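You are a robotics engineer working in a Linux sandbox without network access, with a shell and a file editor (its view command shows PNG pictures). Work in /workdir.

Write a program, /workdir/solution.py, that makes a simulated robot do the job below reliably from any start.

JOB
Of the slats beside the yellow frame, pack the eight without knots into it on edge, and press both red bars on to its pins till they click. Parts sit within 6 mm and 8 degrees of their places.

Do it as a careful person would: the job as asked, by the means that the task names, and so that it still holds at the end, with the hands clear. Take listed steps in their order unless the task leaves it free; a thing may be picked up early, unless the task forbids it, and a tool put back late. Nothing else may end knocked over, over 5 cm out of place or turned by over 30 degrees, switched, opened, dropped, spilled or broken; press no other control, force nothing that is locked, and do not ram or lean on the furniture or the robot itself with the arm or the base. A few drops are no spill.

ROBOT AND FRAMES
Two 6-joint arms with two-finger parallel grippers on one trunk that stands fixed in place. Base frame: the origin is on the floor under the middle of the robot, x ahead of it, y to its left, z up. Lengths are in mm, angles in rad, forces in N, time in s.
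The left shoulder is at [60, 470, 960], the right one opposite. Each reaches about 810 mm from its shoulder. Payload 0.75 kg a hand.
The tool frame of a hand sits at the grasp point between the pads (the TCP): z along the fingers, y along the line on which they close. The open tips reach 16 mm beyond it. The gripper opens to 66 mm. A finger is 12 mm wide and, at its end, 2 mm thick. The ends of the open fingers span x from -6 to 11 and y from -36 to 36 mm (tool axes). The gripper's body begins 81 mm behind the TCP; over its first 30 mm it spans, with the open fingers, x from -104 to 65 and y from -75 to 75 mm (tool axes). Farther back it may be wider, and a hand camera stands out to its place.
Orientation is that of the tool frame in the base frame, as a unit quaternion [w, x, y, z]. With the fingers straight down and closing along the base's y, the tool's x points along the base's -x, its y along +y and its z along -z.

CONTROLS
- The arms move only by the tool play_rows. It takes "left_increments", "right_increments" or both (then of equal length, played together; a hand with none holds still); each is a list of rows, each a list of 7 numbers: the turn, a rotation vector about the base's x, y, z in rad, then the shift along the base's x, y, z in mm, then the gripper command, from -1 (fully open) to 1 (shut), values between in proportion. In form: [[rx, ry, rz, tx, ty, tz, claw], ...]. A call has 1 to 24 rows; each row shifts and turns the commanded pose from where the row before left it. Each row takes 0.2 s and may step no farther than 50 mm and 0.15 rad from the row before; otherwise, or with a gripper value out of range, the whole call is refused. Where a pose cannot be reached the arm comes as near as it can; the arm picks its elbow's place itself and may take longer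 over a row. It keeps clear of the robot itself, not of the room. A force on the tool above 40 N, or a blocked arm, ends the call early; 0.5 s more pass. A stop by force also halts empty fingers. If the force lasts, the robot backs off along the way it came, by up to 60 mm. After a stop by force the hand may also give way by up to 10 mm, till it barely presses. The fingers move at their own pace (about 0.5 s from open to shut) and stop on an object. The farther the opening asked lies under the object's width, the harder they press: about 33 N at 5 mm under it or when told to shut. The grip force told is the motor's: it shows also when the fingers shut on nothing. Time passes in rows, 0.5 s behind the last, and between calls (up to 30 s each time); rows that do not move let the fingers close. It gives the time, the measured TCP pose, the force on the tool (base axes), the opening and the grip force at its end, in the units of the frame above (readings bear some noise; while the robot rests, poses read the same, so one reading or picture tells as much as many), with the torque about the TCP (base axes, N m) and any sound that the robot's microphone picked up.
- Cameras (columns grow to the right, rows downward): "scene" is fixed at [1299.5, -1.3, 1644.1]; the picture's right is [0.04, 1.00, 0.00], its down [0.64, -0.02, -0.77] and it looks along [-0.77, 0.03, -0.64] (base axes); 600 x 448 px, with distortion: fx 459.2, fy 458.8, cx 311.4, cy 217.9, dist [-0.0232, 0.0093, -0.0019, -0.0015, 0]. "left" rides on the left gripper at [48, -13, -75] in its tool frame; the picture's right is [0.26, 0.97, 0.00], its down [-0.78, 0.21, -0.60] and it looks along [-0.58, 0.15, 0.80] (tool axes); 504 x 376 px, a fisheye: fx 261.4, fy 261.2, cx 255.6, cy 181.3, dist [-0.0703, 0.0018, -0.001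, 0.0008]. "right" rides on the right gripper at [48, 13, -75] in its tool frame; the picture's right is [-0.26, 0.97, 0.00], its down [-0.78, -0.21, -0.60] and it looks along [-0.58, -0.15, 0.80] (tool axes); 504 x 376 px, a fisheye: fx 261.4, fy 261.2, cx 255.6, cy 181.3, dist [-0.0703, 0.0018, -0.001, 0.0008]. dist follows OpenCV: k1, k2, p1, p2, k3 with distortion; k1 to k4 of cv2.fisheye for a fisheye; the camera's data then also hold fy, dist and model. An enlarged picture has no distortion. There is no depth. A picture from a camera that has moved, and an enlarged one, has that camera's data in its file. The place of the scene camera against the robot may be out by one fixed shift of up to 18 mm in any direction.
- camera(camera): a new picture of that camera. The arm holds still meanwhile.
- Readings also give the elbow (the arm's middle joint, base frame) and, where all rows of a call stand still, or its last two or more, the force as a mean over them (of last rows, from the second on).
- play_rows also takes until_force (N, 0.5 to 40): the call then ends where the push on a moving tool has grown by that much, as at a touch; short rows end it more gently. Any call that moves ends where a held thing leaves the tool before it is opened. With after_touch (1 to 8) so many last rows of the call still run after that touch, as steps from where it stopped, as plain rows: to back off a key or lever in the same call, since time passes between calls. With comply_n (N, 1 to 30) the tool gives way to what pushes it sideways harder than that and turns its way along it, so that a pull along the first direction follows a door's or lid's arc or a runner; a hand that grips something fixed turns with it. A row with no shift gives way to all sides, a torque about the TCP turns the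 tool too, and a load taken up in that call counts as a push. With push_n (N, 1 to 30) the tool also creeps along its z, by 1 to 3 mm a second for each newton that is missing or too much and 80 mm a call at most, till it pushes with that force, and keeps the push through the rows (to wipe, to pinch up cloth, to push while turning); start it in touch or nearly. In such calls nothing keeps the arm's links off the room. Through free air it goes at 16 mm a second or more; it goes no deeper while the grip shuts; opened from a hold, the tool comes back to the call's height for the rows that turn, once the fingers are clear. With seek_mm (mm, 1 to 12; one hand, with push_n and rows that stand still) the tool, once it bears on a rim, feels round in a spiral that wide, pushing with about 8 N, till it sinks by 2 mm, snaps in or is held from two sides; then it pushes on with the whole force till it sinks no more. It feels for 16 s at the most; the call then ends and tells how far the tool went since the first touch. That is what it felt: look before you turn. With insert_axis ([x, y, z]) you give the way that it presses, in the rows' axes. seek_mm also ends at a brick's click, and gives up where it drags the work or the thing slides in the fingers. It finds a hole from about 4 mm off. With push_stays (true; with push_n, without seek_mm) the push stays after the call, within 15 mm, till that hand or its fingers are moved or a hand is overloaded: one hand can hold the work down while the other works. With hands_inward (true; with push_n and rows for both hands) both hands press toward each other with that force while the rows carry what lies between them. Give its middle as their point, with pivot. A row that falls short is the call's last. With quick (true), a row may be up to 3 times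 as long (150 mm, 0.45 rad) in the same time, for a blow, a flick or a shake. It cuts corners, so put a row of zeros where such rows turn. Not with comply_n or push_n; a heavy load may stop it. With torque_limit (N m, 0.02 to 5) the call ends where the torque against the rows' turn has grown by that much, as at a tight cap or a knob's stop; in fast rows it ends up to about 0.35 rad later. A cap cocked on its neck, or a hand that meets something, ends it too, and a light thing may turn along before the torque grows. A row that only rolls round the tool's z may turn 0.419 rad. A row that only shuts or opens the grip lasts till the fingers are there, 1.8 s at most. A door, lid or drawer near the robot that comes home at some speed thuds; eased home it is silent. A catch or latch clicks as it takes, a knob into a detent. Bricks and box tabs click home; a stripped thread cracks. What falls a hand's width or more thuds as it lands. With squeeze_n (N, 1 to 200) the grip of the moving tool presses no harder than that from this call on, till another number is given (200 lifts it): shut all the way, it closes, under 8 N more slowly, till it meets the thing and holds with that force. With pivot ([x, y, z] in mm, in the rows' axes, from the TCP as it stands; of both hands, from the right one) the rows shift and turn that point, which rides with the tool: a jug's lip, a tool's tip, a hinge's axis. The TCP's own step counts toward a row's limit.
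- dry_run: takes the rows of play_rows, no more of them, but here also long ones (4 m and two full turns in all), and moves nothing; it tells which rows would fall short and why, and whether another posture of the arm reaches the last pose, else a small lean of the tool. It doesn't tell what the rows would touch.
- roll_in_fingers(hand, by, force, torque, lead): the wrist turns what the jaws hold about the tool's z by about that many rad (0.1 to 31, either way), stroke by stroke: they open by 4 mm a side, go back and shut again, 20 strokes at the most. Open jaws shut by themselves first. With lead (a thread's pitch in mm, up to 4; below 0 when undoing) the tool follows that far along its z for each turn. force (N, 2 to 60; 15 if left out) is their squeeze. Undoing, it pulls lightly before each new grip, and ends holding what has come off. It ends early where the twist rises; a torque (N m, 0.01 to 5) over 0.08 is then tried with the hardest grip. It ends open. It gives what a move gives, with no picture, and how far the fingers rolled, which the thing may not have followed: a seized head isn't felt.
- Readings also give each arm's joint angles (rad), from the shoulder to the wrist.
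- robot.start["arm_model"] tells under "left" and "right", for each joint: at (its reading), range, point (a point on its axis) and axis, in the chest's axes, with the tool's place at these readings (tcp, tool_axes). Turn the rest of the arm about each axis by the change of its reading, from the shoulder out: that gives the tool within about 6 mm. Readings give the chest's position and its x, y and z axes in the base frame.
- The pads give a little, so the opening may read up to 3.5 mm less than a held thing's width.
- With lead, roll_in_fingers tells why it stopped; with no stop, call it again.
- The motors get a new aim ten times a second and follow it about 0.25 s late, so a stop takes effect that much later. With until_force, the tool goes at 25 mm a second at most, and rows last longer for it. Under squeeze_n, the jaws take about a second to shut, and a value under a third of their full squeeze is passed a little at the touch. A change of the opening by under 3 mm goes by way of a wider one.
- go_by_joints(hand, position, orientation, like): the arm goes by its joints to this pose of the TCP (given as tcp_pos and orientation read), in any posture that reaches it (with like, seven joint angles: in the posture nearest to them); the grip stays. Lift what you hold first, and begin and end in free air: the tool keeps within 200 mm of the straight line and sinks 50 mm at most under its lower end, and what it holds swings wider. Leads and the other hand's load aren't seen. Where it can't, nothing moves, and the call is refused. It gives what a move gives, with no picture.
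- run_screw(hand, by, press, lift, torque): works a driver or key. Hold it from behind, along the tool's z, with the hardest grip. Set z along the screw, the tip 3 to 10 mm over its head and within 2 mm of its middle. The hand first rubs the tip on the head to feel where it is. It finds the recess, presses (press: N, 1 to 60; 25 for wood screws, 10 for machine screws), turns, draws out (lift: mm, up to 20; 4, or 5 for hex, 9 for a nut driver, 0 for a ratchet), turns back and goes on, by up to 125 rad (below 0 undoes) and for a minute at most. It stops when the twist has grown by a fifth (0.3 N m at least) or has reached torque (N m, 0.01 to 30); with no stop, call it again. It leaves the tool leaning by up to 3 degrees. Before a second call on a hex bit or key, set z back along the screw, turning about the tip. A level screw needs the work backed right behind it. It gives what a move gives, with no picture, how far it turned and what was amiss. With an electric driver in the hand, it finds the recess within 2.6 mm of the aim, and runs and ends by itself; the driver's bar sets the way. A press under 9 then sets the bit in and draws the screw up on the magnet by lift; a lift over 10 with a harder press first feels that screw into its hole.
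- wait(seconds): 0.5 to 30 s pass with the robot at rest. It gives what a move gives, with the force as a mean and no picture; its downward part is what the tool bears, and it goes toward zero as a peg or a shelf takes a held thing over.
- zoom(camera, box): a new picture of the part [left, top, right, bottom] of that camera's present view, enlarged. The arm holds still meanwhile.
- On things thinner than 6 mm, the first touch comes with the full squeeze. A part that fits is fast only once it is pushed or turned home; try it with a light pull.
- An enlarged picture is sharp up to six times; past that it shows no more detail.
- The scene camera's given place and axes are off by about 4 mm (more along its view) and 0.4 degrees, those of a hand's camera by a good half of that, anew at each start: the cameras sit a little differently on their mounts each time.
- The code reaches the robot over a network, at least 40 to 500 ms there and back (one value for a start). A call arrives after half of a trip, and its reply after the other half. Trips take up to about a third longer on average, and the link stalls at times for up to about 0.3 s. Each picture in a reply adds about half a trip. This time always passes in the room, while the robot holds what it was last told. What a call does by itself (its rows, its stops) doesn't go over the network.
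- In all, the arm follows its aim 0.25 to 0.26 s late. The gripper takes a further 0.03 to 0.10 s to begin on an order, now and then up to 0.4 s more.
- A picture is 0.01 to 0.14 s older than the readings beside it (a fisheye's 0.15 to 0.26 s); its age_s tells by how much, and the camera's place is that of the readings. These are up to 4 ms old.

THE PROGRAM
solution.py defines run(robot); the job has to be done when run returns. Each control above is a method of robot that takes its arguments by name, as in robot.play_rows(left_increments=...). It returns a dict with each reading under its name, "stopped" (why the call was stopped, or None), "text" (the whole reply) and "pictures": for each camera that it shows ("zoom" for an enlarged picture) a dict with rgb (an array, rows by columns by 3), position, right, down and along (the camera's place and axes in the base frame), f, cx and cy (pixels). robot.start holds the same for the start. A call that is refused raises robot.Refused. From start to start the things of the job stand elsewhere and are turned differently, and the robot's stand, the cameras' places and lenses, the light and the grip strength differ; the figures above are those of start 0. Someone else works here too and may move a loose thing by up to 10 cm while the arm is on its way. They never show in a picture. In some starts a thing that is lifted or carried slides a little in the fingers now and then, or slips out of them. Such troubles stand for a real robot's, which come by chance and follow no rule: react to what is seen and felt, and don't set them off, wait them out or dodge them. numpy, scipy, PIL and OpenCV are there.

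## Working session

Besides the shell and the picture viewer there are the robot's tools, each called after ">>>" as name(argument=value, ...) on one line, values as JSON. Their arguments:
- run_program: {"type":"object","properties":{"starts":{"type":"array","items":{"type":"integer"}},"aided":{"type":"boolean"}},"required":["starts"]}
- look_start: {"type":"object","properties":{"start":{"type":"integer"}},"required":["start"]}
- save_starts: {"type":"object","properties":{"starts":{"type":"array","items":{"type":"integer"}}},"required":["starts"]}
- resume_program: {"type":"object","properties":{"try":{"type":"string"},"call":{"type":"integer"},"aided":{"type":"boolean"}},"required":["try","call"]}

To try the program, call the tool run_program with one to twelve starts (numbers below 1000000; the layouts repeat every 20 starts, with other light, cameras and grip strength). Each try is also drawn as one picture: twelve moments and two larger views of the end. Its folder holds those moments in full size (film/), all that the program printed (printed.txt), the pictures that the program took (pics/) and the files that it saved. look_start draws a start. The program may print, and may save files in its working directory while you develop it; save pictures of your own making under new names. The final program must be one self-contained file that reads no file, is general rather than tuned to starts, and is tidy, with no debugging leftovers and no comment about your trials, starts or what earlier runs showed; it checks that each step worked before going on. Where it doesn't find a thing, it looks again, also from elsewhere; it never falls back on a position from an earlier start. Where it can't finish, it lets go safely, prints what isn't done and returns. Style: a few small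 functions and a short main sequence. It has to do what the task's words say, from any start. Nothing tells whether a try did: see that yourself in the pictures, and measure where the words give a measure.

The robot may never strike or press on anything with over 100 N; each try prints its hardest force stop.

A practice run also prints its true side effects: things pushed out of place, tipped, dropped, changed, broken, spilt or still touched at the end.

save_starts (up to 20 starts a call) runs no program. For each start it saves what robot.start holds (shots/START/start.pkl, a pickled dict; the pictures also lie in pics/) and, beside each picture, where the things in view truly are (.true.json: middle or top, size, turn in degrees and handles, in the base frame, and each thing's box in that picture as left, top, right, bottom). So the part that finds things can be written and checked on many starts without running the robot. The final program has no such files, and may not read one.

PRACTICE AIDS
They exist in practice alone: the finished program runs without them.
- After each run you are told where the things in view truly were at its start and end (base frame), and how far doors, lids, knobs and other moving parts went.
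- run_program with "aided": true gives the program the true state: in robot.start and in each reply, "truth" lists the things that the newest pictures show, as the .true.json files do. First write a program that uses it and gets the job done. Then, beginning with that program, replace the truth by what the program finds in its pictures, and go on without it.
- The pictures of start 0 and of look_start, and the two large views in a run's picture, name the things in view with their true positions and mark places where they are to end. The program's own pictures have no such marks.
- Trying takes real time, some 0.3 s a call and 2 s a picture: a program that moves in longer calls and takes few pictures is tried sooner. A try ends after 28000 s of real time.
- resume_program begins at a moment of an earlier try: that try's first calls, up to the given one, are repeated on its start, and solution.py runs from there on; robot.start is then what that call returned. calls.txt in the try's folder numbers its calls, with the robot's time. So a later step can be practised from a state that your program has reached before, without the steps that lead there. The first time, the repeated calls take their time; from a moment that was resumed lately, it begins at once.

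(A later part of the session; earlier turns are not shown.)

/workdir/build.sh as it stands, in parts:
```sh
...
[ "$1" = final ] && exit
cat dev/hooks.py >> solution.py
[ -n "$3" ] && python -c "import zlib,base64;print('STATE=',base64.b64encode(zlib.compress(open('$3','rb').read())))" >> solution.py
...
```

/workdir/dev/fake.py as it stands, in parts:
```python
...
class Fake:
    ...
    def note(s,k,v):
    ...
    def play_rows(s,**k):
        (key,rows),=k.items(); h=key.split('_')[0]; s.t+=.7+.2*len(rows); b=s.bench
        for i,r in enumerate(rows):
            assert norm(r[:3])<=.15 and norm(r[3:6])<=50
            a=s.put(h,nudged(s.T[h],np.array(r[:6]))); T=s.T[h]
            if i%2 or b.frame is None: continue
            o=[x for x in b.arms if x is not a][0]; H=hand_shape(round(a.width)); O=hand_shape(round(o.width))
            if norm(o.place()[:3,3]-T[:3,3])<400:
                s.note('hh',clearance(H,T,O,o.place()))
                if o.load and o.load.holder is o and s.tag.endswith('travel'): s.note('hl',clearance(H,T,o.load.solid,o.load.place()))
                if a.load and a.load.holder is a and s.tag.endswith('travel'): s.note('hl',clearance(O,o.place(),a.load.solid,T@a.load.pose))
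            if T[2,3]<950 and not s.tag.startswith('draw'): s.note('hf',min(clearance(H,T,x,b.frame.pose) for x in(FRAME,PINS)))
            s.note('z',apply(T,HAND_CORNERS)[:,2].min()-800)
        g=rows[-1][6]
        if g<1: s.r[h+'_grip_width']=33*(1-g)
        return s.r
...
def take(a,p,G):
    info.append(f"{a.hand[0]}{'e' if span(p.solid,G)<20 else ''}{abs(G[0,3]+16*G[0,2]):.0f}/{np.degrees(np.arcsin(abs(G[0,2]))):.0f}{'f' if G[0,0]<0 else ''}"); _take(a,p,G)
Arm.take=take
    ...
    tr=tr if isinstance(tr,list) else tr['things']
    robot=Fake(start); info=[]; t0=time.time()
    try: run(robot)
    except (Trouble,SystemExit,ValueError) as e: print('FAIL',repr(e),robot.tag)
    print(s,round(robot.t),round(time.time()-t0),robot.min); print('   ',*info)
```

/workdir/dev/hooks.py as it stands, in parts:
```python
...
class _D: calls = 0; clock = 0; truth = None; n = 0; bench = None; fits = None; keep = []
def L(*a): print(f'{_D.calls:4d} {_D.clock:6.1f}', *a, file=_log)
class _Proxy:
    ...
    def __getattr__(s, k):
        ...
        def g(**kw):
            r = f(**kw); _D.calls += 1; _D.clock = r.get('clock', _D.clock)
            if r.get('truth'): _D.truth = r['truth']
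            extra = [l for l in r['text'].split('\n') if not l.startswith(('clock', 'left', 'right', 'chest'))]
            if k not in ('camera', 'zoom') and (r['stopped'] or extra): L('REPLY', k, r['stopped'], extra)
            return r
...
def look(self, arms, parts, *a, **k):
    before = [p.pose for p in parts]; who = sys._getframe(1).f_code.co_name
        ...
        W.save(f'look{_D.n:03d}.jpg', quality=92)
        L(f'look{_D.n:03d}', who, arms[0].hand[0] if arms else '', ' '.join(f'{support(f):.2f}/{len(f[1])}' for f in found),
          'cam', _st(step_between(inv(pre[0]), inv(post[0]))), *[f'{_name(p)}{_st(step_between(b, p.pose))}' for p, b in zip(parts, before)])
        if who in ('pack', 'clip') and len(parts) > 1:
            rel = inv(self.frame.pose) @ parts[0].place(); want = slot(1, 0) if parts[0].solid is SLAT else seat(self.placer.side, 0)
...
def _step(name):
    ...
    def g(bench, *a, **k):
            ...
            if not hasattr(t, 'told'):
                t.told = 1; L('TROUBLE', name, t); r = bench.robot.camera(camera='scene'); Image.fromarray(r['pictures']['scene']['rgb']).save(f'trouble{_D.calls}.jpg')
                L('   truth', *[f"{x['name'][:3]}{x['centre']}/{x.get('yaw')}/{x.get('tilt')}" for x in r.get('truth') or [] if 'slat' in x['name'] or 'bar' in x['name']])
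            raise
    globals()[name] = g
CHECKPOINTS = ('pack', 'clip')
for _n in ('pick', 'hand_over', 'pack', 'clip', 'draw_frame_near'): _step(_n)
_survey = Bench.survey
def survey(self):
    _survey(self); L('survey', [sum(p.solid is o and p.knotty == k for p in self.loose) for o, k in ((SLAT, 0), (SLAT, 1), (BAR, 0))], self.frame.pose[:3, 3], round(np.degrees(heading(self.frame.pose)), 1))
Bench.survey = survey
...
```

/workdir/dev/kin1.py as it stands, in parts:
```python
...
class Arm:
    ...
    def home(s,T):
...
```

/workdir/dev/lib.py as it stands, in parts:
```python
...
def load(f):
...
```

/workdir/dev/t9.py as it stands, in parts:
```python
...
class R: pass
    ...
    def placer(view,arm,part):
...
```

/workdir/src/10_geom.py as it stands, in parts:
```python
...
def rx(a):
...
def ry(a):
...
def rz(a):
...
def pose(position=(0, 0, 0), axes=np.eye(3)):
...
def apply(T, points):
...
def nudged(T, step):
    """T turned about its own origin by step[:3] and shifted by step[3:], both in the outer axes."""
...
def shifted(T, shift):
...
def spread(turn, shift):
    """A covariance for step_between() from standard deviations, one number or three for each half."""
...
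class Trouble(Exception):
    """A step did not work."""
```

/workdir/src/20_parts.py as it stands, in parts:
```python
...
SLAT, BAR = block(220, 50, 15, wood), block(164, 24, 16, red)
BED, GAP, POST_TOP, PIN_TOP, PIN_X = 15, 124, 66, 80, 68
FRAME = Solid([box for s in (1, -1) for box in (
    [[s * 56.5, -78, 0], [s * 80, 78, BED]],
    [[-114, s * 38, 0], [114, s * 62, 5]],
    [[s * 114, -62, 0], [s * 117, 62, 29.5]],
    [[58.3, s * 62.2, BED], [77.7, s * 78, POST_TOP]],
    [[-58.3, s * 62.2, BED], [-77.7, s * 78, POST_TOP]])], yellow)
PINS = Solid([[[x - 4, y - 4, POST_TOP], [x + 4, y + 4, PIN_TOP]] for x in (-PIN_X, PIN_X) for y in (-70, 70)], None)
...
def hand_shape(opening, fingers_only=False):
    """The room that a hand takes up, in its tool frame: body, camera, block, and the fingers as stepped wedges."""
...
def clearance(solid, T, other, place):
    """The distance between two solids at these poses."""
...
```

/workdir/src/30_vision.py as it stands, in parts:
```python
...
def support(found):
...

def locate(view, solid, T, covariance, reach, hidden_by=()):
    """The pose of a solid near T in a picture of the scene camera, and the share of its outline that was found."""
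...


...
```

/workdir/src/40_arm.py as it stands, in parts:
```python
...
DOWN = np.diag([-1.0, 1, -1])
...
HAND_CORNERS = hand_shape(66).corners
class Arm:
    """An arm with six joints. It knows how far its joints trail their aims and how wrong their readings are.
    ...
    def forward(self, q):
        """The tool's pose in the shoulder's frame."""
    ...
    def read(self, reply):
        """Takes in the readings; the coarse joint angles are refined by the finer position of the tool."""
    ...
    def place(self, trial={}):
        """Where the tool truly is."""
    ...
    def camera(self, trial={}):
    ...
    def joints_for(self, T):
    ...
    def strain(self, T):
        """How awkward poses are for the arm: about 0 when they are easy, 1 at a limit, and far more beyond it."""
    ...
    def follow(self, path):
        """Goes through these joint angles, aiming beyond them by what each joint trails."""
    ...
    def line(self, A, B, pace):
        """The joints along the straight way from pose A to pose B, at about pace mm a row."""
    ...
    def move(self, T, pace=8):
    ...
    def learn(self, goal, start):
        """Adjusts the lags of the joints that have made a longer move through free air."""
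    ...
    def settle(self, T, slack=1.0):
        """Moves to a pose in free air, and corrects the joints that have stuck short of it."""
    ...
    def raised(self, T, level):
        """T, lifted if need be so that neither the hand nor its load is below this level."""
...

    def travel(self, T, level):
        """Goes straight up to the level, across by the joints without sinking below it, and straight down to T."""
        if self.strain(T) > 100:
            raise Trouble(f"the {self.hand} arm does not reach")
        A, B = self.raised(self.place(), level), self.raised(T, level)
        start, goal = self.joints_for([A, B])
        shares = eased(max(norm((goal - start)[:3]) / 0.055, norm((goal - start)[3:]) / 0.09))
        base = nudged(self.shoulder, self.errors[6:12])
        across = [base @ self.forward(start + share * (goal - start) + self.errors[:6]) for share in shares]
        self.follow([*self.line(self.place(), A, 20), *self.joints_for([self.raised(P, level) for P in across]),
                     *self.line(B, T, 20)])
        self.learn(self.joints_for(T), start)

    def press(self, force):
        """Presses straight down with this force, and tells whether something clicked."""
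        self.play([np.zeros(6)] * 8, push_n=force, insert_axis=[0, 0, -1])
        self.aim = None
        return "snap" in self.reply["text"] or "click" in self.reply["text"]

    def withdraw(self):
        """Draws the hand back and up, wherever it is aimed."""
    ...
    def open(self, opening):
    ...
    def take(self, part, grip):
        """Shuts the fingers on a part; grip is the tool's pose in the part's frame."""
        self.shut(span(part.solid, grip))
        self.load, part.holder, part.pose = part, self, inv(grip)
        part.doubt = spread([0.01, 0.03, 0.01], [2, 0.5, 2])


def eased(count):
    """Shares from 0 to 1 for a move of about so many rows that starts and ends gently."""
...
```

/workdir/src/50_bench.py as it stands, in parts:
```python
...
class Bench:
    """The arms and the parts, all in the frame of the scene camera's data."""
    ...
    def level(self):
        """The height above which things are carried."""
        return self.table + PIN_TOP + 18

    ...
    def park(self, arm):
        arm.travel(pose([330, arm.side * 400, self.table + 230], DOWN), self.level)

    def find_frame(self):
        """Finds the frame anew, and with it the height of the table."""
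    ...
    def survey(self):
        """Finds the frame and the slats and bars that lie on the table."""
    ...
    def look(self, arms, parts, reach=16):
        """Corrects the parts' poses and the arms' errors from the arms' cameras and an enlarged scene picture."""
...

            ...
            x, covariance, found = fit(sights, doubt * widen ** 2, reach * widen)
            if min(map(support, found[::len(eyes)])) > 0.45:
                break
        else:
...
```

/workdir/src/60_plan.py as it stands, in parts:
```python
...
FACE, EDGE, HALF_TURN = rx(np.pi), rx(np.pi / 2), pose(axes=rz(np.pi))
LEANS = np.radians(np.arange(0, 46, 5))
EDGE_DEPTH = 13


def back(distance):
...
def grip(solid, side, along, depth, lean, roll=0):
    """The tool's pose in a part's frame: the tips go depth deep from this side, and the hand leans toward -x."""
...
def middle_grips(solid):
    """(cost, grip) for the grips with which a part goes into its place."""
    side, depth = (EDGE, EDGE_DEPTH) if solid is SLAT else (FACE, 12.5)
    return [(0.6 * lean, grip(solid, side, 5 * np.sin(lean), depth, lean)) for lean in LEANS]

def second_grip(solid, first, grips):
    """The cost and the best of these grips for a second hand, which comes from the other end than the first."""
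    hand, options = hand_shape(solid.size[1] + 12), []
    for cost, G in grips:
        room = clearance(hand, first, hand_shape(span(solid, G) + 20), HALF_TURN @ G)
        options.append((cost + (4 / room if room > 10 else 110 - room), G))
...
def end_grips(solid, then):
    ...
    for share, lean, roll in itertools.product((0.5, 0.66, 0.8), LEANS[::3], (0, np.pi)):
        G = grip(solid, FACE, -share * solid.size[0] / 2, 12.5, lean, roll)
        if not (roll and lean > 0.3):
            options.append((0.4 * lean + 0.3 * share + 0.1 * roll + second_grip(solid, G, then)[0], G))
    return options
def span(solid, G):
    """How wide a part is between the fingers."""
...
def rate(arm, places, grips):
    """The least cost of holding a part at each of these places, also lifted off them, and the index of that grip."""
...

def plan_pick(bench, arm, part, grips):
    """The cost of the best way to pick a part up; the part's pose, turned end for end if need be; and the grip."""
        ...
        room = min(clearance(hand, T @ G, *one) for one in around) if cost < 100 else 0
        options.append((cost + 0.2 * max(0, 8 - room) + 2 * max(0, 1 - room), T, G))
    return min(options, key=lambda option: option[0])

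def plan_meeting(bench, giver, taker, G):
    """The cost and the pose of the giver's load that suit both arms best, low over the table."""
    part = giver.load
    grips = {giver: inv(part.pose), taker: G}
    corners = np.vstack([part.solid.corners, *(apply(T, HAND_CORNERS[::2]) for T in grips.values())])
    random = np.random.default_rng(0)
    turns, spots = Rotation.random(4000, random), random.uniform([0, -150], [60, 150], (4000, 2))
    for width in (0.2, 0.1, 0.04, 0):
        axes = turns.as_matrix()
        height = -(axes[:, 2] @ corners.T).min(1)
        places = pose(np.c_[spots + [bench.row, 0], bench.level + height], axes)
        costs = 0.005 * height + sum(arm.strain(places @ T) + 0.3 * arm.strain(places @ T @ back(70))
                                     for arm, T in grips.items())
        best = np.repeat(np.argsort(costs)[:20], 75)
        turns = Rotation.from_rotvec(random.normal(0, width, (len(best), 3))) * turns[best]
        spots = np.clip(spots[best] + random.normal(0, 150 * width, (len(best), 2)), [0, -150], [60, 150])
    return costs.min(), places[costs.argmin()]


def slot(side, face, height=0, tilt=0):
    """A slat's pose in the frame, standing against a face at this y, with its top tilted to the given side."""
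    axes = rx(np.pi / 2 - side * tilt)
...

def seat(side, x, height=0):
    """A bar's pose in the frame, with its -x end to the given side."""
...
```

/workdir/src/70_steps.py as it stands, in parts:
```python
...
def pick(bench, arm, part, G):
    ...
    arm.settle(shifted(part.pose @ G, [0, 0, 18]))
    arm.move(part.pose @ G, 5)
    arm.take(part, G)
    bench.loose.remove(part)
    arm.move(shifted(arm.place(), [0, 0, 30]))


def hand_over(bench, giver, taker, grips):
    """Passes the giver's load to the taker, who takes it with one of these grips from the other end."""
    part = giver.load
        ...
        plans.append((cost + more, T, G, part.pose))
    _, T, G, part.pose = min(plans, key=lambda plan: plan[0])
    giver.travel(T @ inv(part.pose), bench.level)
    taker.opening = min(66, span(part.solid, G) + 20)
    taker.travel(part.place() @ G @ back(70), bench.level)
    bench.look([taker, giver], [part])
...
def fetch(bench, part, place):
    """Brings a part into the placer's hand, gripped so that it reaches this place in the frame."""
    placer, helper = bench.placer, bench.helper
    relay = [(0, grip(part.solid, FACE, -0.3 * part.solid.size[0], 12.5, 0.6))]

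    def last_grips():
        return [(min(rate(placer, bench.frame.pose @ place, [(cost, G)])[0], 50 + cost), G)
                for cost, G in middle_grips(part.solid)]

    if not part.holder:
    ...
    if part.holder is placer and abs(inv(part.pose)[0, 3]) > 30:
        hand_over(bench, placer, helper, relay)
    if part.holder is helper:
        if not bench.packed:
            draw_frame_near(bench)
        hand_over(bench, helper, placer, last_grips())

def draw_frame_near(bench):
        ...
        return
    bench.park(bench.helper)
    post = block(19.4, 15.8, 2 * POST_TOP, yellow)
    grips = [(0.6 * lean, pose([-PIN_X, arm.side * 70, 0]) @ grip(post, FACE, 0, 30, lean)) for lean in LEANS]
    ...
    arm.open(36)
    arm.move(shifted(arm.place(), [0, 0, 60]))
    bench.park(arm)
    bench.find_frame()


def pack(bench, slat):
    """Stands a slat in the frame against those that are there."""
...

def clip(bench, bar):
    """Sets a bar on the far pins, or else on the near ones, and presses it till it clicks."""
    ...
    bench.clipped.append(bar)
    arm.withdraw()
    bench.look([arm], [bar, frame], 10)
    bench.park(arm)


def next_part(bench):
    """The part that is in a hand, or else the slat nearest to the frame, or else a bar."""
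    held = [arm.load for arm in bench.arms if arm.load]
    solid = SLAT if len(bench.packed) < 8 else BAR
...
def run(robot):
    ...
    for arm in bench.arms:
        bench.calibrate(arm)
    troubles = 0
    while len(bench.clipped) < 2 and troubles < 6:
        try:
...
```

```bash
cd /workdir && python - <<'E'
p='src/30_vision.py'; s=open(p).read()
s=s.replace('''def locate(view''','''def borne_out(solid, found):
    """Whether enough of a solid's outline lies on edges: in each picture, and at its two ends as well."""
    points, on_edge = (np.concatenate(column) for column in zip(*found))
    groups = [on_edge, on_edge[np.abs(points[:, 0]) > solid.size[0] / 2 - 1], *(some for _, some in found)]
    return len(on_edge) > 40 and all(group.sum() > 0.45 * len(group) - 6 for group in groups)


def locate(view''')
open(p,'w').write(s)

p='src/50_bench.py'; s=open(p).read()
s=s.replace('''            if min(map(support, found[::len(eyes)])) > 0.45:
''','''            if all(borne_out(part.solid, found[i * len(eyes):][:len(eyes)]) for i, part in enumerate(parts)):
''')
s=s.replace('''        arm.travel(pose([330, arm.side * 400, self.table + 230], DOWN), self.level)
''','''        """Takes a hand aside; one that holds something goes back to where it took it."""
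        aside = pose([330, arm.side * 400, self.table + 230], DOWN)
        arm.travel(arm.raised(arm.taken_at, self.level) if arm.load else aside, self.level)
''')
s=s.replace("return self.table + PIN_TOP + 18","return self.table + PIN_TOP + 15")
open(p,'w').write(s)

p='src/40_arm.py'; s=open(p).read()
s=s.replace("self.load, part.holder, part.pose = part, self, inv(grip)","self.load, self.taken_at, part.holder, part.pose = part, self.place(), self, inv(grip)")
open(p,'w').write(s)

p='src/60_plan.py'; s=open(p).read()
s=s.replace("EDGE_DEPTH = 13\n","")
s=s.replace("(EDGE, EDGE_DEPTH) if solid is SLAT else (FACE, 12.5)","(EDGE, 20) if solid is SLAT else (FACE, 13.5)")
s=s.replace("[(0.6 * lean, grip(solid, side, 5 * np.sin(lean), depth, lean))","[(0.6 * lean, grip(solid, side, 8 * np.sin(lean), depth, lean))")
s=s.replace("-share * solid.size[0] / 2, 12.5, lean, roll)","-share * solid.size[0] / 2, 13.5, lean, roll)")
a=s.index('def plan_meeting'); b=s.index('def slot')
s=s[:a]+'''def plan_meeting(bench, giver, taker, G):
    """The cost and the pose of the giver's load that suit both arms best, low over the table and beside the frame."""
    part, area = giver.load, np.array([[bench.row + 10, -230], [bench.row + 60, 230]])
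    grips = {giver: inv(part.pose), taker: G}
    corners = np.vstack([part.solid.corners, *(apply(T, HAND_CORNERS[::2]) for T in grips.values())])
    random = np.random.default_rng(0)
    turns, spots = Rotation.random(6000, random), random.uniform(*area, (6000, 2))
    for width in (0.2, 0.1, 0.04, 0):
        axes = turns.as_matrix()
        height = -(axes[:, 2] @ corners.T).min(1)
        places = pose(np.c_[spots, bench.level + height], axes)
        across = bench.placer.side * (inv(bench.frame.pose) @ places)[:, 1] @ np.c_[part.solid.corners, np.ones(8)].T
        costs = 0.008 * height + 0.006 * np.maximum(across.max(1) + 170, 0)
        costs += sum(arm.strain(places @ T) + 0.3 * arm.strain(places @ T @ back(70)) for arm, T in grips.items())
        best = np.repeat(np.argsort(costs)[:20], 75)
        turns = Rotation.from_rotvec(random.normal(0, width, (len(best), 3))) * turns[best]
        spots = np.clip(spots[best] + random.normal(0, 150 * width, (len(best), 2)), *area)
    return costs.min(), places[costs.argmin()]


'''+s[b:]
s=s.replace('''def seat(side''','''def pushers(side):
    """(cost, tool pose) for shut fingers that push with their tips, at the origin, away from the given side."""
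    return [(0.6 * lean, pose([30 * np.sin(lean), 0, 0], rx(-0.45 * side) @ FACE @ ry(lean)) @ back(16)) for lean in LEANS]


def seat(side''')
open(p,'w').write(s)

p='src/70_steps.py'; s=open(p).read()
s=s.replace('''    arm.move(part.pose @ G, 5)
    arm.take(part, G)
''','''    arm.move(part.pose @ G, 5)
    bench.look([arm], [part], 6)
    arm.take(part, G)
''')
s=s.replace("-0.3 * part.solid.size[0], 12.5, 0.6))]","-0.27 * part.solid.size[0], 21, 0.6))]")
s=s.replace("    bench.park(bench.helper)\n    post","    post")
s=s.replace('''    arm.move(shifted(arm.place(), [0, 0, 60]))
    bench.park(arm)
    bench.find_frame()
''','''    arm.move(shifted(arm.place(), [0, 0, 60]))
    frame.pose, frame.doubt = goal, spread([0.003, 0.003, 0.04], [4, 4, 1])
    bench.look([arm], [frame], 25)
    bench.park(arm)
''')
a=s.index('def pack('); b=s.index('def clip(')
s=s[:a]+'''def close_up(bench, slat, face):
    """Pushes a standing slat, low down, till it is against the given face of the pack."""
    arm, side = bench.placer, bench.placer.side

    def tips(gap):
        return bench.frame.pose @ pose([0, face + side * (17 + gap), BED + 16])

    G = pushers(side)[rate(arm, tips(0), pushers(side))[1]][1]
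    gap = max(side * (apply(slat.pose, SLAT.corners)[:, 1] - face)) - 15
    arm.opening = 0
    arm.move(shifted(tips(gap + 7) @ G, [0, 0, 55]))
    arm.settle(tips(gap + 7) @ G, 2)
    arm.move(tips(-2.5) @ G, 3)
    arm.move(tips(8) @ G)
    arm.opening = 0
    arm.move(shifted(tips(8) @ G, [0, 0, 65]))
    slat.pose, slat.doubt = shifted(slot(side, face), [slat.pose[0, 3], 0, 0]), spread(0.02, 2)
    arm.open(66)
    bench.look([arm], [slat, bench.frame], 10)


def pack(bench, slat):
    """Stands a slat in the frame against those that are there. The last one goes in edge first and slides home."""
    arm, frame, side = bench.placer, bench.frame, bench.placer.side
    face = side * (15 * len(bench.packed) - GAP / 2)
    last = len(bench.packed) == 7
    gap, tilt = (5.5, -0.33) if last else (12.5, 0)
    fetch(bench, slat, slot(side, face, 0, tilt))

    def tool(gap, height, tilt=tilt):
        return frame.pose @ slot(side, face + side * gap, height, tilt) @ inv(slat.pose)

    arm.travel(tool(gap, 76), bench.level)
    bench.look([arm], [slat, frame])
    if last:
        arm.settle(tool(gap - 2, 58))
        bench.look([arm], [slat, frame], 6)
        arm.settle(tool(gap, 55))
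        arm.move(tool(gap, 44), 3)
        arm.move(tool(0, 44), 2)
        arm.move(tool(0.5, 37, -0.15), 3)
        bench.look([arm], [slat, frame], 6)
        gap, tips = 1.5, apply(inv(slat.pose), [[-6, 0, 16], [6, 0, 16]])
        arm.move(tool(gap, 28 - tips[:, 1].min(), 0), 4)
    else:
        arm.settle(tool(gap, 60), 2)
        arm.move(tool(gap, 24))
        bench.look([arm], [slat, frame], 6)
        arm.settle(tool(gap, 19))
        arm.move(tool(gap, -1), 4)
    arm.open(21)
    slat.holder, slat.pose, slat.doubt = frame, slot(side, face + side * gap), spread(0.02, 2)
    arm.move(shifted(arm.place(), [0, 0, 50]), 5)
    arm.open(66)
    bench.look([arm], [slat, frame], 10)
    if not last:
        close_up(bench, slat, face)
    bench.packed.append(slat)
    bench.park(arm)


'''+s[b:]
s=s.replace('''        arm.withdraw()
    bench.survey()
''','''        arm.withdraw()
    if any(arm.load for arm in bench.arms):
        for arm in bench.arms:
            bench.park(arm)
        bench.find_frame()
    else:
        bench.survey()
''')
s=s.replace("troubles < 6","troubles < 8")
open(p,'w').write(s)

p='dev/hooks.py'; s=open(p).read()
s=s.replace("""' '.join(f'{support(f):.2f}/{len(f[1])}' for f in found),""","""' '.join(f'{f[1].sum()}/{len(f[1])}' for f in found), 'ends', *[f'{sum(f[1][abs(f[0][:, 0]) > p.solid.size[0] / 2 - 1].sum() for s, f in zip(sights, found) if s[1] is p.solid)}/{sum((abs(f[0][:, 0]) > p.solid.size[0] / 2 - 1).sum() for s, f in zip(sights, found) if s[1] is p.solid)}' for p in parts],""")
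s=s.replace("if who in ('pack', 'clip') and","if who in ('pack', 'clip', 'close_up') and")
s=s.replace("""L('REPLY', k, r['stopped'], extra)""","""L('REPLY', k, [e[:80] for e in extra])""")
s=s.replace("""    _survey(self); L('survey', [sum(""","""    _survey(self); _truth(self.robot, f'survey{_D.calls}'); L('survey', [int(sum(""").replace("for p in self.loose) for o, k in","for p in self.loose)) for o, k in")
s=s.replace("""_survey = Bench.survey""","""def _truth(robot, name):
    r = robot.camera(camera='scene'); Image.fromarray(r['pictures']['scene']['rgb']).save(name + '.jpg')
    odd = [x for x in r.get('truth') or [] if ('slat' in x['name'] or 'bar' in x['name']) and not (x['centre'][2] in (807, 808) and x.get('tilt', 0) in (0, 180)) and not (x['centre'][2] == 841 and abs(x.get('tilt', 0) - 90) < 3)]
    if odd: L('   odd', *[f"{x['name'][:3]}{x['centre']}/{x.get('yaw')}/{x.get('tilt')}" for x in odd])
_survey = Bench.survey""")
a=s.index("                t.told = 1;"); b=s.index("            raise\n    globals()[name] = g")
s=s[:a]+"                t.told = 1; L('TROUBLE', name, t, *[(a.hand[0], a.place()[:3, 3]) for a in bench.arms if a.load]); _truth(bench.robot, f'trouble{_D.calls}')\n"+s[b:]
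open(p,'w').write(s)

p='dev/fake.py'; s=open(p).read()
s=s.replace("if o.load and o.load.holder is o and s.tag.endswith('travel'):","if o.load and o.load.holder is o and (s.tag.endswith('travel') or s.tag.startswith('draw')):")
s=s.replace("            s.note('z',","            if a.load and a.load.holder is a: s.note('edge',(T@a.load.pose)[0,3]-b.row); s.note('high',800-(T@a.load.pose)[2,3])\n            s.note('z',")
s=s.replace("""info.append(f"{a.hand[0]}""","""b=robot.bench; w=inv(b.frame.pose)@a.place()@inv(G)
    if w[2,3]>50: meets.append(round(-b.placer.side*w[1,3]))
    info.append(f"{a.hand[0]}""")
s=s.replace("robot=Fake(start); info=[];","robot=Fake(start); info=[]; meets=[];").replace("print(s,round(robot.t),round(time.time()-t0),robot.min); print('   ',*info)","print(s,round(robot.t),round(time.time()-t0),*[f'{k}={v}@{t}' for k,(v,t) in robot.min.items() if k not in('q4','q5','z')],'meet',min(meets),max(meets),[i for i in info if type(i)==tuple])")
open(p,'w').write(s)
E
(python dev/fake.py 0 1 2 3 4 5 6 7 8 9 > /tmp/f1.txt 2>&1 & python dev/fake.py 10 11 12 13 14 15 16 17 18 19 > /tmp/f2.txt 2>&1; wait); cat /tmp/f1.txt /tmp/f2.txt | sed -E 's/hand_over/ho/g; s/travel/tr/g; s/draw_frame_near/draw/g; s/array//; s/calibrate/cal/g'
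```

```text
the left arm does not reach
FAIL SystemExit('resurvey') close_up6.settle
0 889 31 strain=-101.11@close_up6.settle q2=0.71@pack2.tr hf=10.35@close_up3.settle hh=38.21@take5.shut edge=-122.52@ho0.tr high=-220.33@pack0.tr hl=7.76@ho0.tr meet 169 199 []
1 1043 40 strain=-0.41@ho6.tr q2=0.61@pack0.tr hf=10.11@close_up4.move hh=22.95@take8.shut edge=-148.21@ho0.tr high=-214.16@pack2.tr hl=0.39@ho6.tr meet 191 238 []
2 1031 36 strain=-0.59@close_up6.settle q2=0.76@pack0.tr hf=10.07@close_up3.move hh=24.0@ho8.move edge=-46.97@ho0.tr high=-209.01@pack2.tr hl=0.86@ho2.tr meet 193 237 []
3 1147 32 strain=-0.62@clip8.tr q2=0.58@park8.tr hf=7.87@pick1.move edge=-128.86@ho4.tr high=-219.61@pack0.tr hh=27.24@ho7.settle hl=10.34@ho4.tr meet 109 239 [('drag', ([  0., 100.]), 6)]
4 995 30 strain=-0.43@cal0.tr q2=0.92@ho0.tr hf=6.41@pick1.move hh=6.7@park8.tr edge=-64.8@pack7.tr high=-203.51@pack0.tr hl=-6.92@ho4.tr meet 194 233 []
the left arm does not reach
FAIL SystemExit('resurvey') close_up6.settle
5 893 22 strain=-101.07@close_up6.settle q2=0.71@pack0.tr hf=7.02@take1.shut edge=-151.56@ho0.tr high=-206.91@pack2.tr hh=37.09@ho6.settle hl=7.87@ho0.tr meet 151 246 [('drag', ([-20., 100.]), 6)]
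the left arm does not reach
FAIL SystemExit('resurvey') close_up3.settle
6 564 15 strain=-101.08@close_up3.settle q2=0.75@cal0.tr hf=8.71@pick1.move edge=-43.67@pack0.tr high=-207.84@pack0.tr hh=38.38@ho2.move hl=11.66@ho2.tr meet 170 264 [('drag', ([-40., 100.]), 11)]
the left arm does not reach
FAIL SystemExit('resurvey') close_up5.settle
7 780 19 strain=-101.17@close_up5.settle q2=0.8@cal0.tr hf=9.96@close_up3.move hh=35.16@ho3.move edge=-74.98@ho1.tr high=-208.16@ho0.tr hl=3.43@ho4.tr meet 195 284 [('drag', ([-40.,  80.]), 6)]
8 1027 36 strain=-0.58@close_up6.settle q2=0.87@pack0.tr hf=8.84@pick0.move hh=22.9@take8.shut edge=-75.63@clip8.move high=-207.01@pack0.tr hl=0.19@ho6.tr meet 193 225 []
9 1047 40 strain=-0.62@close_up6.settle q2=0.66@pack0.tr hf=6.41@pick0.move hh=28.78@ho8.settle edge=-166.35@ho0.tr high=-217.21@pack0.tr hl=0.3@ho4.tr meet 185 216 []
10 1177 40 strain=-0.7@close_up6.settle q2=0.67@pack0.tr hf=10.26@close_up3.move edge=-166.37@ho3.tr high=-221.12@pack0.tr hh=22.41@ho8.move hl=17.0@ho2.tr meet 178 252 [('drag', ([-60.,  80.]), 11)]
11 1174 39 strain=-0.58@ho3.tr q2=0.44@pack0.tr hf=-2.46@pack0.move edge=-135.67@ho2.tr high=-222.19@pack0.tr hh=22.77@ho8.move hl=13.96@ho5.tr meet 102 187 [('drag', ([-20., -80.]), -11)]
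the right arm does not reach
FAIL SystemExit('resurvey') close_up6.settle
12 843 28 strain=-101.25@close_up6.settle q2=0.87@ho0.tr hf=9.97@close_up3.move edge=-54.5@pack1.tr high=-202.29@pack0.tr hh=35.38@ho4.move hl=0.2@ho0.tr meet 149 237 [('drag', ([ -60., -100.]), 0)]
13 1156 31 strain=-0.49@ho2.settle q2=0.58@pack0.tr hf=6.94@pack0.move edge=-142.33@ho5.tr high=-219.59@pack1.tr hh=20.51@ho8.move hl=4.39@ho5.tr meet 87 211 [('drag', ([ -40., -100.]), -6)]
the left arm does not reach
FAIL SystemExit('resurvey') close_up4.settle
14 683 16 strain=-101.08@close_up4.settle q2=0.69@park0.tr hf=7.34@take1.shut edge=-47.62@ho0.tr high=-207.47@pack1.tr hh=38.89@ho4.move hl=5.56@ho4.tr meet 215 253 [('drag', ([-40., 100.]), 6)]
15 1081 30 strain=-0.45@ho5.settle q2=0.5@pack0.tr hf=1.19@pack0.move edge=-173.83@ho4.tr high=-214.88@pack2.tr hh=27.81@ho7.settle hl=1.05@ho2.tr meet 140 175 []
16 1117 31 strain=-0.48@ho0.tr q2=0.56@pack0.tr hf=10.03@close_up4.move edge=-155.83@ho3.tr high=-215.46@pack0.tr hh=20.05@ho5.settle hl=-0.48@ho0.tr meet 131 245 [('drag', ([-40., -80.]), -6)]
the left arm does not reach
FAIL SystemExit('resurvey') close_up6.settle
17 853 26 strain=-101.23@close_up6.settle q2=0.9@ho0.tr hf=9.77@close_up5.move edge=-75.99@ho1.tr high=-200.61@pack0.tr hh=27.81@ho5.settle hl=0.63@ho0.tr meet 166 282 [('drag', ([-80., 120.]), 6)]
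18 1064 40 strain=-0.49@close_up6.settle q2=0.7@pack0.tr hf=9.99@close_up3.move hh=23.7@ho8.move edge=-171.1@ho0.tr high=-212.86@pack1.tr hl=0.79@ho2.tr meet 193 230 []
the left arm does not reach
FAIL SystemExit('resurvey') close_up4.settle
19 687 21 strain=-101.15@close_up4.settle q2=0.8@ho1.tr hf=10.13@close_up3.move hh=35.08@ho4.move edge=-73.28@ho0.tr high=-206.55@pack0.tr hl=4.49@ho4.tr meet 198 255 [('drag', ([-20., 100.]), 6)]
```

```bash
cd /workdir && python - <<'E'
p='src/40_arm.py'; s=open(p).read()
a=s.index('    def travel('); b=s.index('    def press(')
s=s[:a]+'''    def travel(self, T, level):
        """Goes straight up to the level, across without sinking below it, and straight down to T.

        On the way across, the joints of the wrist turn evenly and the others keep the load on a straight line.
        """
        if self.strain(T) > 100:
            raise Trouble(f"the {self.hand} arm does not reach")
        A, B = self.raised(self.place(), level), self.raised(T, level)
        start, goal = self.joints_for([A, B])
        middle, across = self.load.pose[:3, 3] if self.load else np.zeros(3), []
        for share in eased(max(norm((goal - start)[:3]) / 0.055, norm((goal - start)[3:]) / 0.09)):
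            q, spot = start + share * (goal - start), apply(A + share * (B - A), middle)
            for _ in range(12):
                P = nudged(self.shoulder, self.errors[6:12]) @ self.forward(q + self.errors[:6])
                q[:3] += 0.7 * (self.joints_for(self.raised(shifted(P, spot - apply(P, middle)), level)) - q)[:3]
            across.append(q)
        self.follow([*self.line(self.place(), A, 20), *across, *self.line(B, T, 20)])
        self.learn(self.joints_for(T), start)

'''+s[b:]
open(p,'w').write(s)
p='src/60_plan.py'; s=open(p).read()
s=s.replace('''    return [(0.6 * lean, pose([30 * np.sin(lean), 0, 0], rx(-0.45 * side) @ FACE @ ry(lean)) @ back(16)) for lean in LEANS]
''','''    return [(0.3 * abs(lean), pose([30 * np.sin(lean), 0, 0], rx(-0.4 * side) @ FACE @ ry(lean)) @ back(16))
            for lean in LEANS - 0.44]
''')
s=s.replace('''def plan_meeting(bench, giver, taker, G):''','''def plan_meeting(bench, giver, taker, G, goal):''')
s=s.replace('''        best = np.repeat(np.argsort(costs)''','''        for arm, T in [(giver, part.place()), (taker, goal)][:1 + (taker is bench.placer)]:
            costs += 0.15 * norm(arm.joints_for(places @ grips[arm]) - arm.joints_for(T @ grips[arm]), axis=1)
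        best = np.repeat(np.argsort(costs)''')
open(p,'w').write(s)
p='src/70_steps.py'; s=open(p).read()
s=s.replace("def hand_over(bench, giver, taker, grips):","def hand_over(bench, giver, taker, grips, place):")
s=s.replace("plan_meeting(bench, giver, taker, G)","plan_meeting(bench, giver, taker, G, bench.frame.pose @ place)")
s=s.replace("hand_over(bench, placer, helper, relay)","hand_over(bench, placer, helper, relay, place)").replace("hand_over(bench, helper, placer, last_grips())","hand_over(bench, helper, placer, last_grips(), place)")
open(p,'w').write(s)
E
cat > dev/fakeall.sh <<'E'
#!/bin/bash
cd /workdir
(python dev/fake.py ${1:-0 1 2 3 4 5 6 7 8 9} > /tmp/f1.txt 2>&1 & python dev/fake.py ${2:-10 11 12 13 14 15 16 17 18 19} > /tmp/f2.txt 2>&1; wait); cat /tmp/f1.txt /tmp/f2.txt | sed -E 's/hand_over/ho/g; s/travel/tr/g; s/draw_frame_near/draw/g; s/array//; s/calibrate/cal/g; s/close_up/cu/g; s/\.settle/.s/g; s/\.move/.m/g; s/([0-9][0-9])\.[0-9]+@/\1@/g; s/\[\(.drag.*//'
E
chmod +x dev/fakeall.sh; dev/fakeall.sh "0 1 4 6" "10 11 15 16"
```

```text
0 1038 58 strain=-0.52@clip8.tr q2=0.73@park8.tr hf=11@pick0.m hh=24@ho8.s edge=-67@clip8.m high=-220@pack0.tr hl=28@ho3.tr meet 162 212 []
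1 998 60 strain=-0.41@ho4.tr q2=0.78@clip8.m hf=10@pick0.m hh=22@take8.shut edge=-52@pick8.m high=-217@pack3.tr hl=3.6@ho4.tr meet 190 229 []
4 968 62 strain=-0.43@cal0.tr q2=0.92@ho2.tr hf=6.29@take1.shut hh=20@take1.shut edge=-62@clip8.s high=-204@pack2.tr hl=4.8@ho4.tr meet 192 250 []
the left arm does not reach
FAIL SystemExit('resurvey') cu5.s
6 763 43 strain=-101@cu5.s q2=0.75@cal0.tr hf=8.69@pick1.m edge=-23@pick1.m high=-208@pack5.tr hh=32@ho5.s hl=28@ho4.tr meet 195 275 
10 1068 58 strain=-0.65@cal0.tr q2=0.67@cal0.tr hf=11@cu2.m edge=-71@clip8.m high=-220@pack7.tr hh=23@ho8.m hl=34@ho2.tr meet 183 258 
11 1066 59 strain=-0.58@ho7.s q2=0.79@pack0.tr hf=-2.46@pack0.m edge=-78@clip8.m high=-221@pack0.tr hh=23@ho8.m hl=30@ho0.tr meet 103 189 
15 993 60 strain=-0.44@ho5.s q2=0.83@park8.tr hf=1.23@pack0.m edge=-74@clip8.s high=-219@pack4.tr hh=27@ho7.s hl=8.06@ho4.tr meet 107 177 []
16 1047 59 strain=-0.48@ho4.tr q2=0.82@park0.tr hf=11@cu4.m edge=-62@clip8.m high=-220@pack0.tr hh=20@ho5.s hl=23@ho4.tr meet 171 239 
```

```bash
cd /workdir && cat > dev/t12.py <<'E'
exec(open('dev/lib.py').read())
class R: start=pickle.load(open('shots/6/start.pkl','rb'))
a=Arm(R,'left')
for F in pose([505,190,800],rz(0.02)), pose([359,75,800],rz(0)), pose([440,150,800],rz(0.1)):
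  for lean in (-25,0,20,40):
    lean=np.radians(lean); out=[]
    for roll in (0,np.pi):
        T=F@pose([0,45,31],rx(-.4)@FACE@ry(lean)@rz(roll))@back(16); out.append((a.joints_for(T)*57.3).round().astype(int))
    print(F[:2,3],round(np.degrees(lean)),*out)
E
python dev/t12.py
cat > /tmp/x.py <<'E'
_pm=plan_meeting
def plan_meeting(bench,giver,taker,G,goal):
    c,T=_pm(bench,giver,taker,G,goal); print(giver.hand,round(c,2),T[:3,3]-[bench.row,0,800],'x',(T[:3,0]*10).round(),'giver',(giver.joints_for(T@inv(giver.load.pose))*57.3).round().astype(int),'taker',(taker.joints_for(T@G)*57.3).round().astype(int),(taker.joints_for(goal@G)*57.3).round().astype(int))
    if len(bench.packed)>1: raise SystemExit
    return c,T
E
sed '/^for s in map/i exec(open("/tmp/x.py").read())' dev/fake.py > /tmp/fake2.py; python /tmp/fake2.py 1 11 | cut -c1-220
```

```text
[505. 190.] -25 [  16   51   57   28   92 -172] [16 51 57 28 92  8]
[505. 190.] 0 [  19   32   89   27   54 -175] [19 32 89 27 54  5]
[505. 190.] 20 [  23   23  107   28   24 -175] [ 23  23 107  28  24   5]
[505. 190.] 40 [  30   21  120 -147    8    5] [  30   21  120 -147    8 -175]
[359.  75.] -25 [  35   35   87   34   71 -165] [35 35 87 34 71 15]
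[359.  75.] 0 [  42   22  107   28   39 -158] [ 42  22 107  28  39  22]
[359.  75.] 20 [  50   16  119   -7   15 -120] [ 50  16 119  -7  15  60]
[359.  75.] 40 [ 61  18 126 -97  25 -22] [ 61  18 126 -97  25 158]
[440. 150.] -25 [  23   39   80   32   77 -169] [23 39 80 32 77 11]
[440. 150.] 0 [  28   24  103   28   43 -166] [ 28  24 103  28  43  14]
[440. 150.] 20 [  35   17  118   12   16 -146] [ 35  17 118  12  16  34]
[440. 150.] 40 [  44   18  127 -111   19  -17] [  44   18  127 -111   19  163]
left 1.44 [  10.  -152.4  185.2] x [-3.  6. -7.] giver [  67   44   56  -40   43 -146] taker [ 41  12  82 -14  70  92] [ 55  49 106 179  65  91]
right 1.46 [  10.  -133.8  139.5] x [ 9. -4.  2.] giver [ 17  32  82  63  73 -10] taker [  57   45   51    7   38 -146] [  55   46   59  -23   62 -115]
right 1.46 [  10.  -147.7  122.5] x [ -1. -10.   1.] giver [ 19  25  88  38  79 110] taker [  69   49   61  -83   34 -157] [  55   46   59  -23   62 -115]
right 1.06 [  10.  -113.7  123. ] x [10.  0.  0.] giver [ 22  35  80  63  59 -12] taker [  60   43   56  -12   39 -105] [  54   44   64  -24   59 -115]
right 1.36 [  10.  -119.9  124.3] x [-10.  -2.  -1.] giver [  44   10  106   14   49 -160] taker [ 44  52  59  82  52 -12] [  54   44   64  -24   59 -115]
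left 1.14 [  10.  -113.6  123.4] x [ 9.  3. -0.] giver [48 48 54 32 36 50] taker [  69   28   94  -57   79 -125] [  58   51  100 -179   61   89]
FAIL SystemExit() pick2.move
1 291 14 strain=-0.39@hand_over0.settle q2=0.97@pack0.travel hf=10.82@pick0.move hh=31.01@hand_over0.move edge=5.32@pick1.move high=-188.38@hand_over1.travel hl=21.08@hand_over0.travel meet 190 229 []
right 2.09 [ 10.  109.8 160.2] x [-3. -8. -4.] giver [  56   48   55  -51   40 -159] taker [26 28 70 17 49 66] [  62   82   25  -81  116 -161]
left 2.09 [ 10.   80.7 126.5] x [-5.  8. -1.] giver [ 23  31  84  53  48 118] taker [39 54 53 82 36  3] [ 53  57  47 -46  62 -98]
left 2.54 [ 10.  107.2 177.9] x [6. 5. 6.] giver [ 14  46  59  85  71 -47] taker [ 56  53  50 -92  26 -93] [ 53  57  47 -46  62 -98]
right 1.98 [ 10.   85.3 181.2] x [-1. -8. -6.] giver [  54   48   54  -53   37 -158] taker [ 37  26  69 -15  49  95] [  67   81   25  -84  110 -162]
left 2.11 [ 10.   69.7 125.6] x [-5.  8. -1.] giver [ 24  32  82  52  49 122] taker [38 53 55 81 38  5] [ 52  53  55 -48  59 -95]
left 2.65 [ 10.  107.2 177.9] x [6. 5. 6.] giver [ 14  46  59  85  71 -47] taker [ 56  53  50 -92  26 -93] [ 52  53  55 -48  59 -95]
left 2.43 [ 10.  -26.9 147.5] x [-8.  6. -4.] giver [  48   33   74  -12   37 -161] taker [ 25  50  61  85  64 -35] [  51   50   58  -42   58 -100]
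FAIL SystemExit() pick2.move
11 364 15 strain=-0.52@hand_over0.settle q2=0.79@pack0.travel hf=-2.46@pack0.move edge=-6.65@pack1.travel high=-221.44@pack0.travel hh=31.6@hand_over1.move hl=30.48@hand_over0.travel meet 123 179 [('drag', array([-20., -
```

```bash
cd /workdir && python - <<'E'
p='src/60_plan.py'; s=open(p).read()
a=s.index('def pushers'); b=s.index('def seat')
s=s[:a]+'''def pushers(side):
    """(cost, tool pose) for shut fingers that push with their tips, at the origin, away from the given side."""
    return [(0.3 * abs(lean), pose([30 * np.sin(lean), 0, 0], rx(-0.4 * side) @ ry(-lean) @ DOWN) @ back(16))
            for lean in LEANS - 0.35]


'''+s[b:]
a=s.index('def plan_pick'); b=s.index('def plan_meeting')
s=s[:a]+'''def crowding(bench, opening, T, parts=()):
    """The cost of how near a hand at this pose comes to the frame and to these parts."""
    around = [(FRAME, bench.frame.pose), (PINS, bench.frame.pose), *((part.solid, part.place()) for part in parts)]
    room = min(clearance(hand_shape(opening), T, *one) for one in around if norm(one[1][:3, 3] - T[:3, 3]) < 300) \\
        if around else 99
    return 0.2 * max(0, 8 - room) + 2 * max(0, 1 - room)


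def plan_pick(bench, arm, part, grips):
    """The cost of the best way to pick a part up; the part's pose, turned end for end if need be; and the grip."""
    others, options = [one for one in bench.loose if one is not part], []
    for T, (cost, G) in itertools.product((part.pose, part.pose @ HALF_TURN), grips):
        cost = rate(arm, T, [(cost, G)])[0]
        options.append((cost + (cost < 100 and crowding(bench, part.solid.size[1] + 9, T @ G, others)), T, G))
    return min(options, key=lambda option: option[0])


'''+s[b:]
s=s.replace('''    room = min(clearance(hand_shape(opening), T, *one) for one in around if norm(one[1][:3, 3] - T[:3, 3]) < 300) \\
        if around else 99
''','''    room = min([8] + [clearance(hand_shape(opening), T, *one) for one in around if norm(one[1][:3, 3] - T[:3, 3]) < 300])
''').replace("0.2 * max(0, 8 - room) + 2","0.2 * (8 - room) + 2")
s=s.replace("costs = 0.008 * height","costs = 0.015 * height")
open(p,'w').write(s)
p='src/70_steps.py'; s=open(p).read()
s=s.replace('''        return [(min(rate(placer, bench.frame.pose @ place, [(cost, G)])[0], 50 + cost), G)
                for cost, G in middle_grips(part.solid)]
''','''        T = bench.frame.pose @ place
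        return [(min(rate(placer, T, [(cost, G)])[0], 50 + cost) + crowding(bench, span(part.solid, G) + 6, T @ G), G)
                for cost, G in middle_grips(part.solid)]
''')
s=s.replace("fetch(bench, slat, slot(side, face, 0, tilt))","fetch(bench, slat, slot(side, face + side * gap, 22 * last, tilt))")
s=s.replace("    arm.move(shifted(tips(gap + 7) @ G, [0, 0, 55]))\n","    arm.travel(shifted(tips(gap + 7) @ G, [0, 0, 55]), bench.level)\n")
s=s.replace("    arm.opening = 0\n    arm.move(shifted(tips(8)","    arm.move(shifted(tips(8)")
s=s.replace("taker.travel(part.place() @ G @ back(70), bench.level)","taker.travel(part.place() @ G @ back(70), apply(part.place(), part.solid.corners)[:, 2].max() + 15)")
open(p,'w').write(s)
E
dev/fakeall.sh "0 1 4 6" "10 11 15 16"
```

```text
0 1078 60 strain=-0.52@clip8.tr q2=0.73@park8.tr hf=11@pick0.m hh=23@ho8.m edge=-67@clip8.m high=-220@pack0.tr hl=36@ho3.tr meet 139 198 []
1 1031 59 strain=-0.43@ho6.tr q2=0.78@clip8.m hf=10@pick0.m hh=22@take8.shut edge=-52@pick8.m high=-216@pack2.tr hl=32@ho6.tr meet 172 212 []
4 996 54 strain=-0.43@cal0.tr q2=0.9@ho6.tr hf=6.53@pick1.m hh=20@ho1.s edge=-62@clip8.s high=-206@pack0.tr hl=33@ho6.tr meet 194 234 []
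6 1079 60 strain=-0.48@cal0.tr q2=0.67@clip8.m hf=8.7@take1.shut edge=-67@clip8.m high=-209@pack2.tr hh=20@ho8.m hl=36@ho8.tr meet 177 275 
10 1114 62 strain=-0.65@cal0.tr q2=0.67@cal0.tr hf=11@cu2.s edge=-71@clip8.m high=-220@pack7.tr hh=23@ho8.m hl=36@ho4.tr meet 164 234 
11 1135 60 strain=-0.8@pack0.tr q2=0.59@pack0.tr hf=6.8@cu2.m edge=-78@clip8.m high=-222@pack0.tr hh=23@ho8.m hl=15@draw0.s meet 69 180 
15 1060 56 strain=-0.48@ho3.s q2=0.81@pack0.tr hf=11@cu4.m edge=-74@clip8.s high=-215@pack4.tr hh=27@take7.shut hl=35@ho6.tr meet 88 172 []
16 1075 59 strain=-0.45@ho3.tr q2=0.82@park0.tr hf=11@cu3.m edge=-62@clip8.m high=-216@pack0.tr hh=20@take5.shut hl=36@ho8.tr meet 123 217 
```

```bash
cd /workdir && cat > /tmp/x.py <<'E'
_fo=Arm.follow
def fo(s,path):
    if s.load and robot.tag.startswith('pack') and robot.tag.endswith('travel'):
        for q in path[::5]:
            T=s.shoulder@s.forward(q)@s.load.pose; print((q*57.3).round().astype(int),T[:3,3].round(),(T[:3,0]*10).round())
        raise SystemExit
    _fo(s,path)
Arm.follow=fo
E
sed '/^for s in map/i exec(open("/tmp/x.py").read())' dev/fake.py > /tmp/fake2.py; python /tmp/fake2.py 0 | cut -c1-120
```

```text
[43 50 55 64 34 30] [ 513. -103.  923.] [-7. -7.  0.]
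[43 49 56 60 35 22] [513. -95. 928.] [-8. -6. -1.]
[42 43 57 49 40  1] [511. -74. 971.] [-8. -3. -6.]
[ 41  37  56  34  46 -28] [ 509.  -46. 1006.] [-3.  1. -9.]
[ 42  35  56  18  53 -60] [506. -14. 999.] [ 3.  5. -8.]
[ 45  37  55   2  59 -91] [504.  16. 961.] [ 8.  5. -4.]
[  47   39   54  -11   64 -116] [502.  40. 931.] [10.  2. -1.]
[  49   40   55  -18   67 -130] [500.  54. 921.] [10. -1. -0.]
FAIL SystemExit() pack0.travel
0 140 6 strain=-0.44@hand_over0.settle q2=0.96@park0.travel hf=11.31@pick0.move hh=45.13@take0.shut edge=9.79@hand_over0
```

```bash
cd /workdir && python - <<'E'
p='src/60_plan.py'; s=open(p).read()
s=s.replace('''for a second hand, which comes from the other end than the first."""''','''for a second hand, which has to keep clear of the first."""''')
s=s.replace("hand_shape(span(solid, G) + 20), HALF_TURN @ G)","hand_shape(span(solid, G) + 20), G)")
s=s.replace("second_grip(solid, G, then)[0]","second_grip(solid, HALF_TURN @ G, then)[0]")
open(p,'w').write(s)
p='src/70_steps.py'; s=open(p).read()
a=s.index('    """Passes the giver'); b=s.index("    _, T, G, part.pose = min(plans")
s=s[:a]+'''    """Passes the giver's load, which is on its way to this place in the frame, to the taker."""
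    part, plans = giver.load, []
    on_edge = span(part.solid, grips[0][1]) < 20
    for alike in [part.pose @ pose(axes=turn(np.pi)) for turn in ((rz, rx, ry) if on_edge else (rz,))] + [part.pose]:
        part.pose = alike
        cost, G = second_grip(part.solid, inv(alike), grips)
        more, T = plan_meeting(bench, giver, taker, G, bench.frame.pose @ place)
        plans.append((cost + more, T, G, alike))
'''+s[b:]
open(p,'w').write(s)
E
dev/fakeall.sh "0 1 4 6" "10 11 15 16"
```

```text
0 1044 66 strain=-0.54@ho7.tr q2=0.73@park8.tr hf=11@pick0.m hh=17@ho7.m edge=-67@clip8.m high=-181@ho2.tr hl=36@ho3.tr meet 147 199 []
1 1020 61 strain=-0.43@ho6.tr q2=0.78@clip8.m hf=10@pick0.m hh=19@ho0.m edge=-52@pick8.m high=-210@pack6.tr hl=32@ho6.tr meet 184 209 []
4 996 52 strain=-0.43@cal0.tr q2=0.9@ho6.tr hf=6.53@pick1.m hh=20@ho1.s edge=-62@clip8.s high=-206@pack0.tr hl=33@ho6.tr meet 194 234 []
6 1062 44 strain=-0.48@cal0.tr q2=0.67@clip8.m hf=8.69@pick1.m edge=-67@clip8.m high=-209@pack2.tr hh=20@ho8.m hl=36@ho8.tr meet 177 271 
10 1079 66 strain=-0.65@cal0.tr q2=0.67@cal0.tr hf=11@cu2.s edge=-71@clip8.m high=-217@pack6.tr hh=16@ho0.m hl=36@ho4.tr meet 169 220 
the right arm does not reach
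the right arm does not reach
the right arm does not reach
the right arm does not reach
the right arm does not reach
the right arm does not reach
the right arm does not reach
the right arm does not reach
11 392 20 strain=-101@pack1.tr q2=0.59@pack0.tr hf=7.0@pack0.m edge=-11@pack0.tr high=-222@pack0.tr hh=13@ho1.m hl=15@draw0.s meet 88 180 
15 1040 61 strain=-0.5@pack0.tr q2=0.7@pack0.tr hf=11@cu4.m edge=-74@clip8.s high=-181@ho0.tr hh=14@ho0.m hl=35@ho6.tr meet 126 178 []
16 1053 51 strain=-0.45@ho3.tr q2=0.82@park0.tr hf=11@cu3.m edge=-62@clip8.m high=-213@pack5.tr hh=19@ho0.m hl=36@ho8.tr meet 123 217 
```

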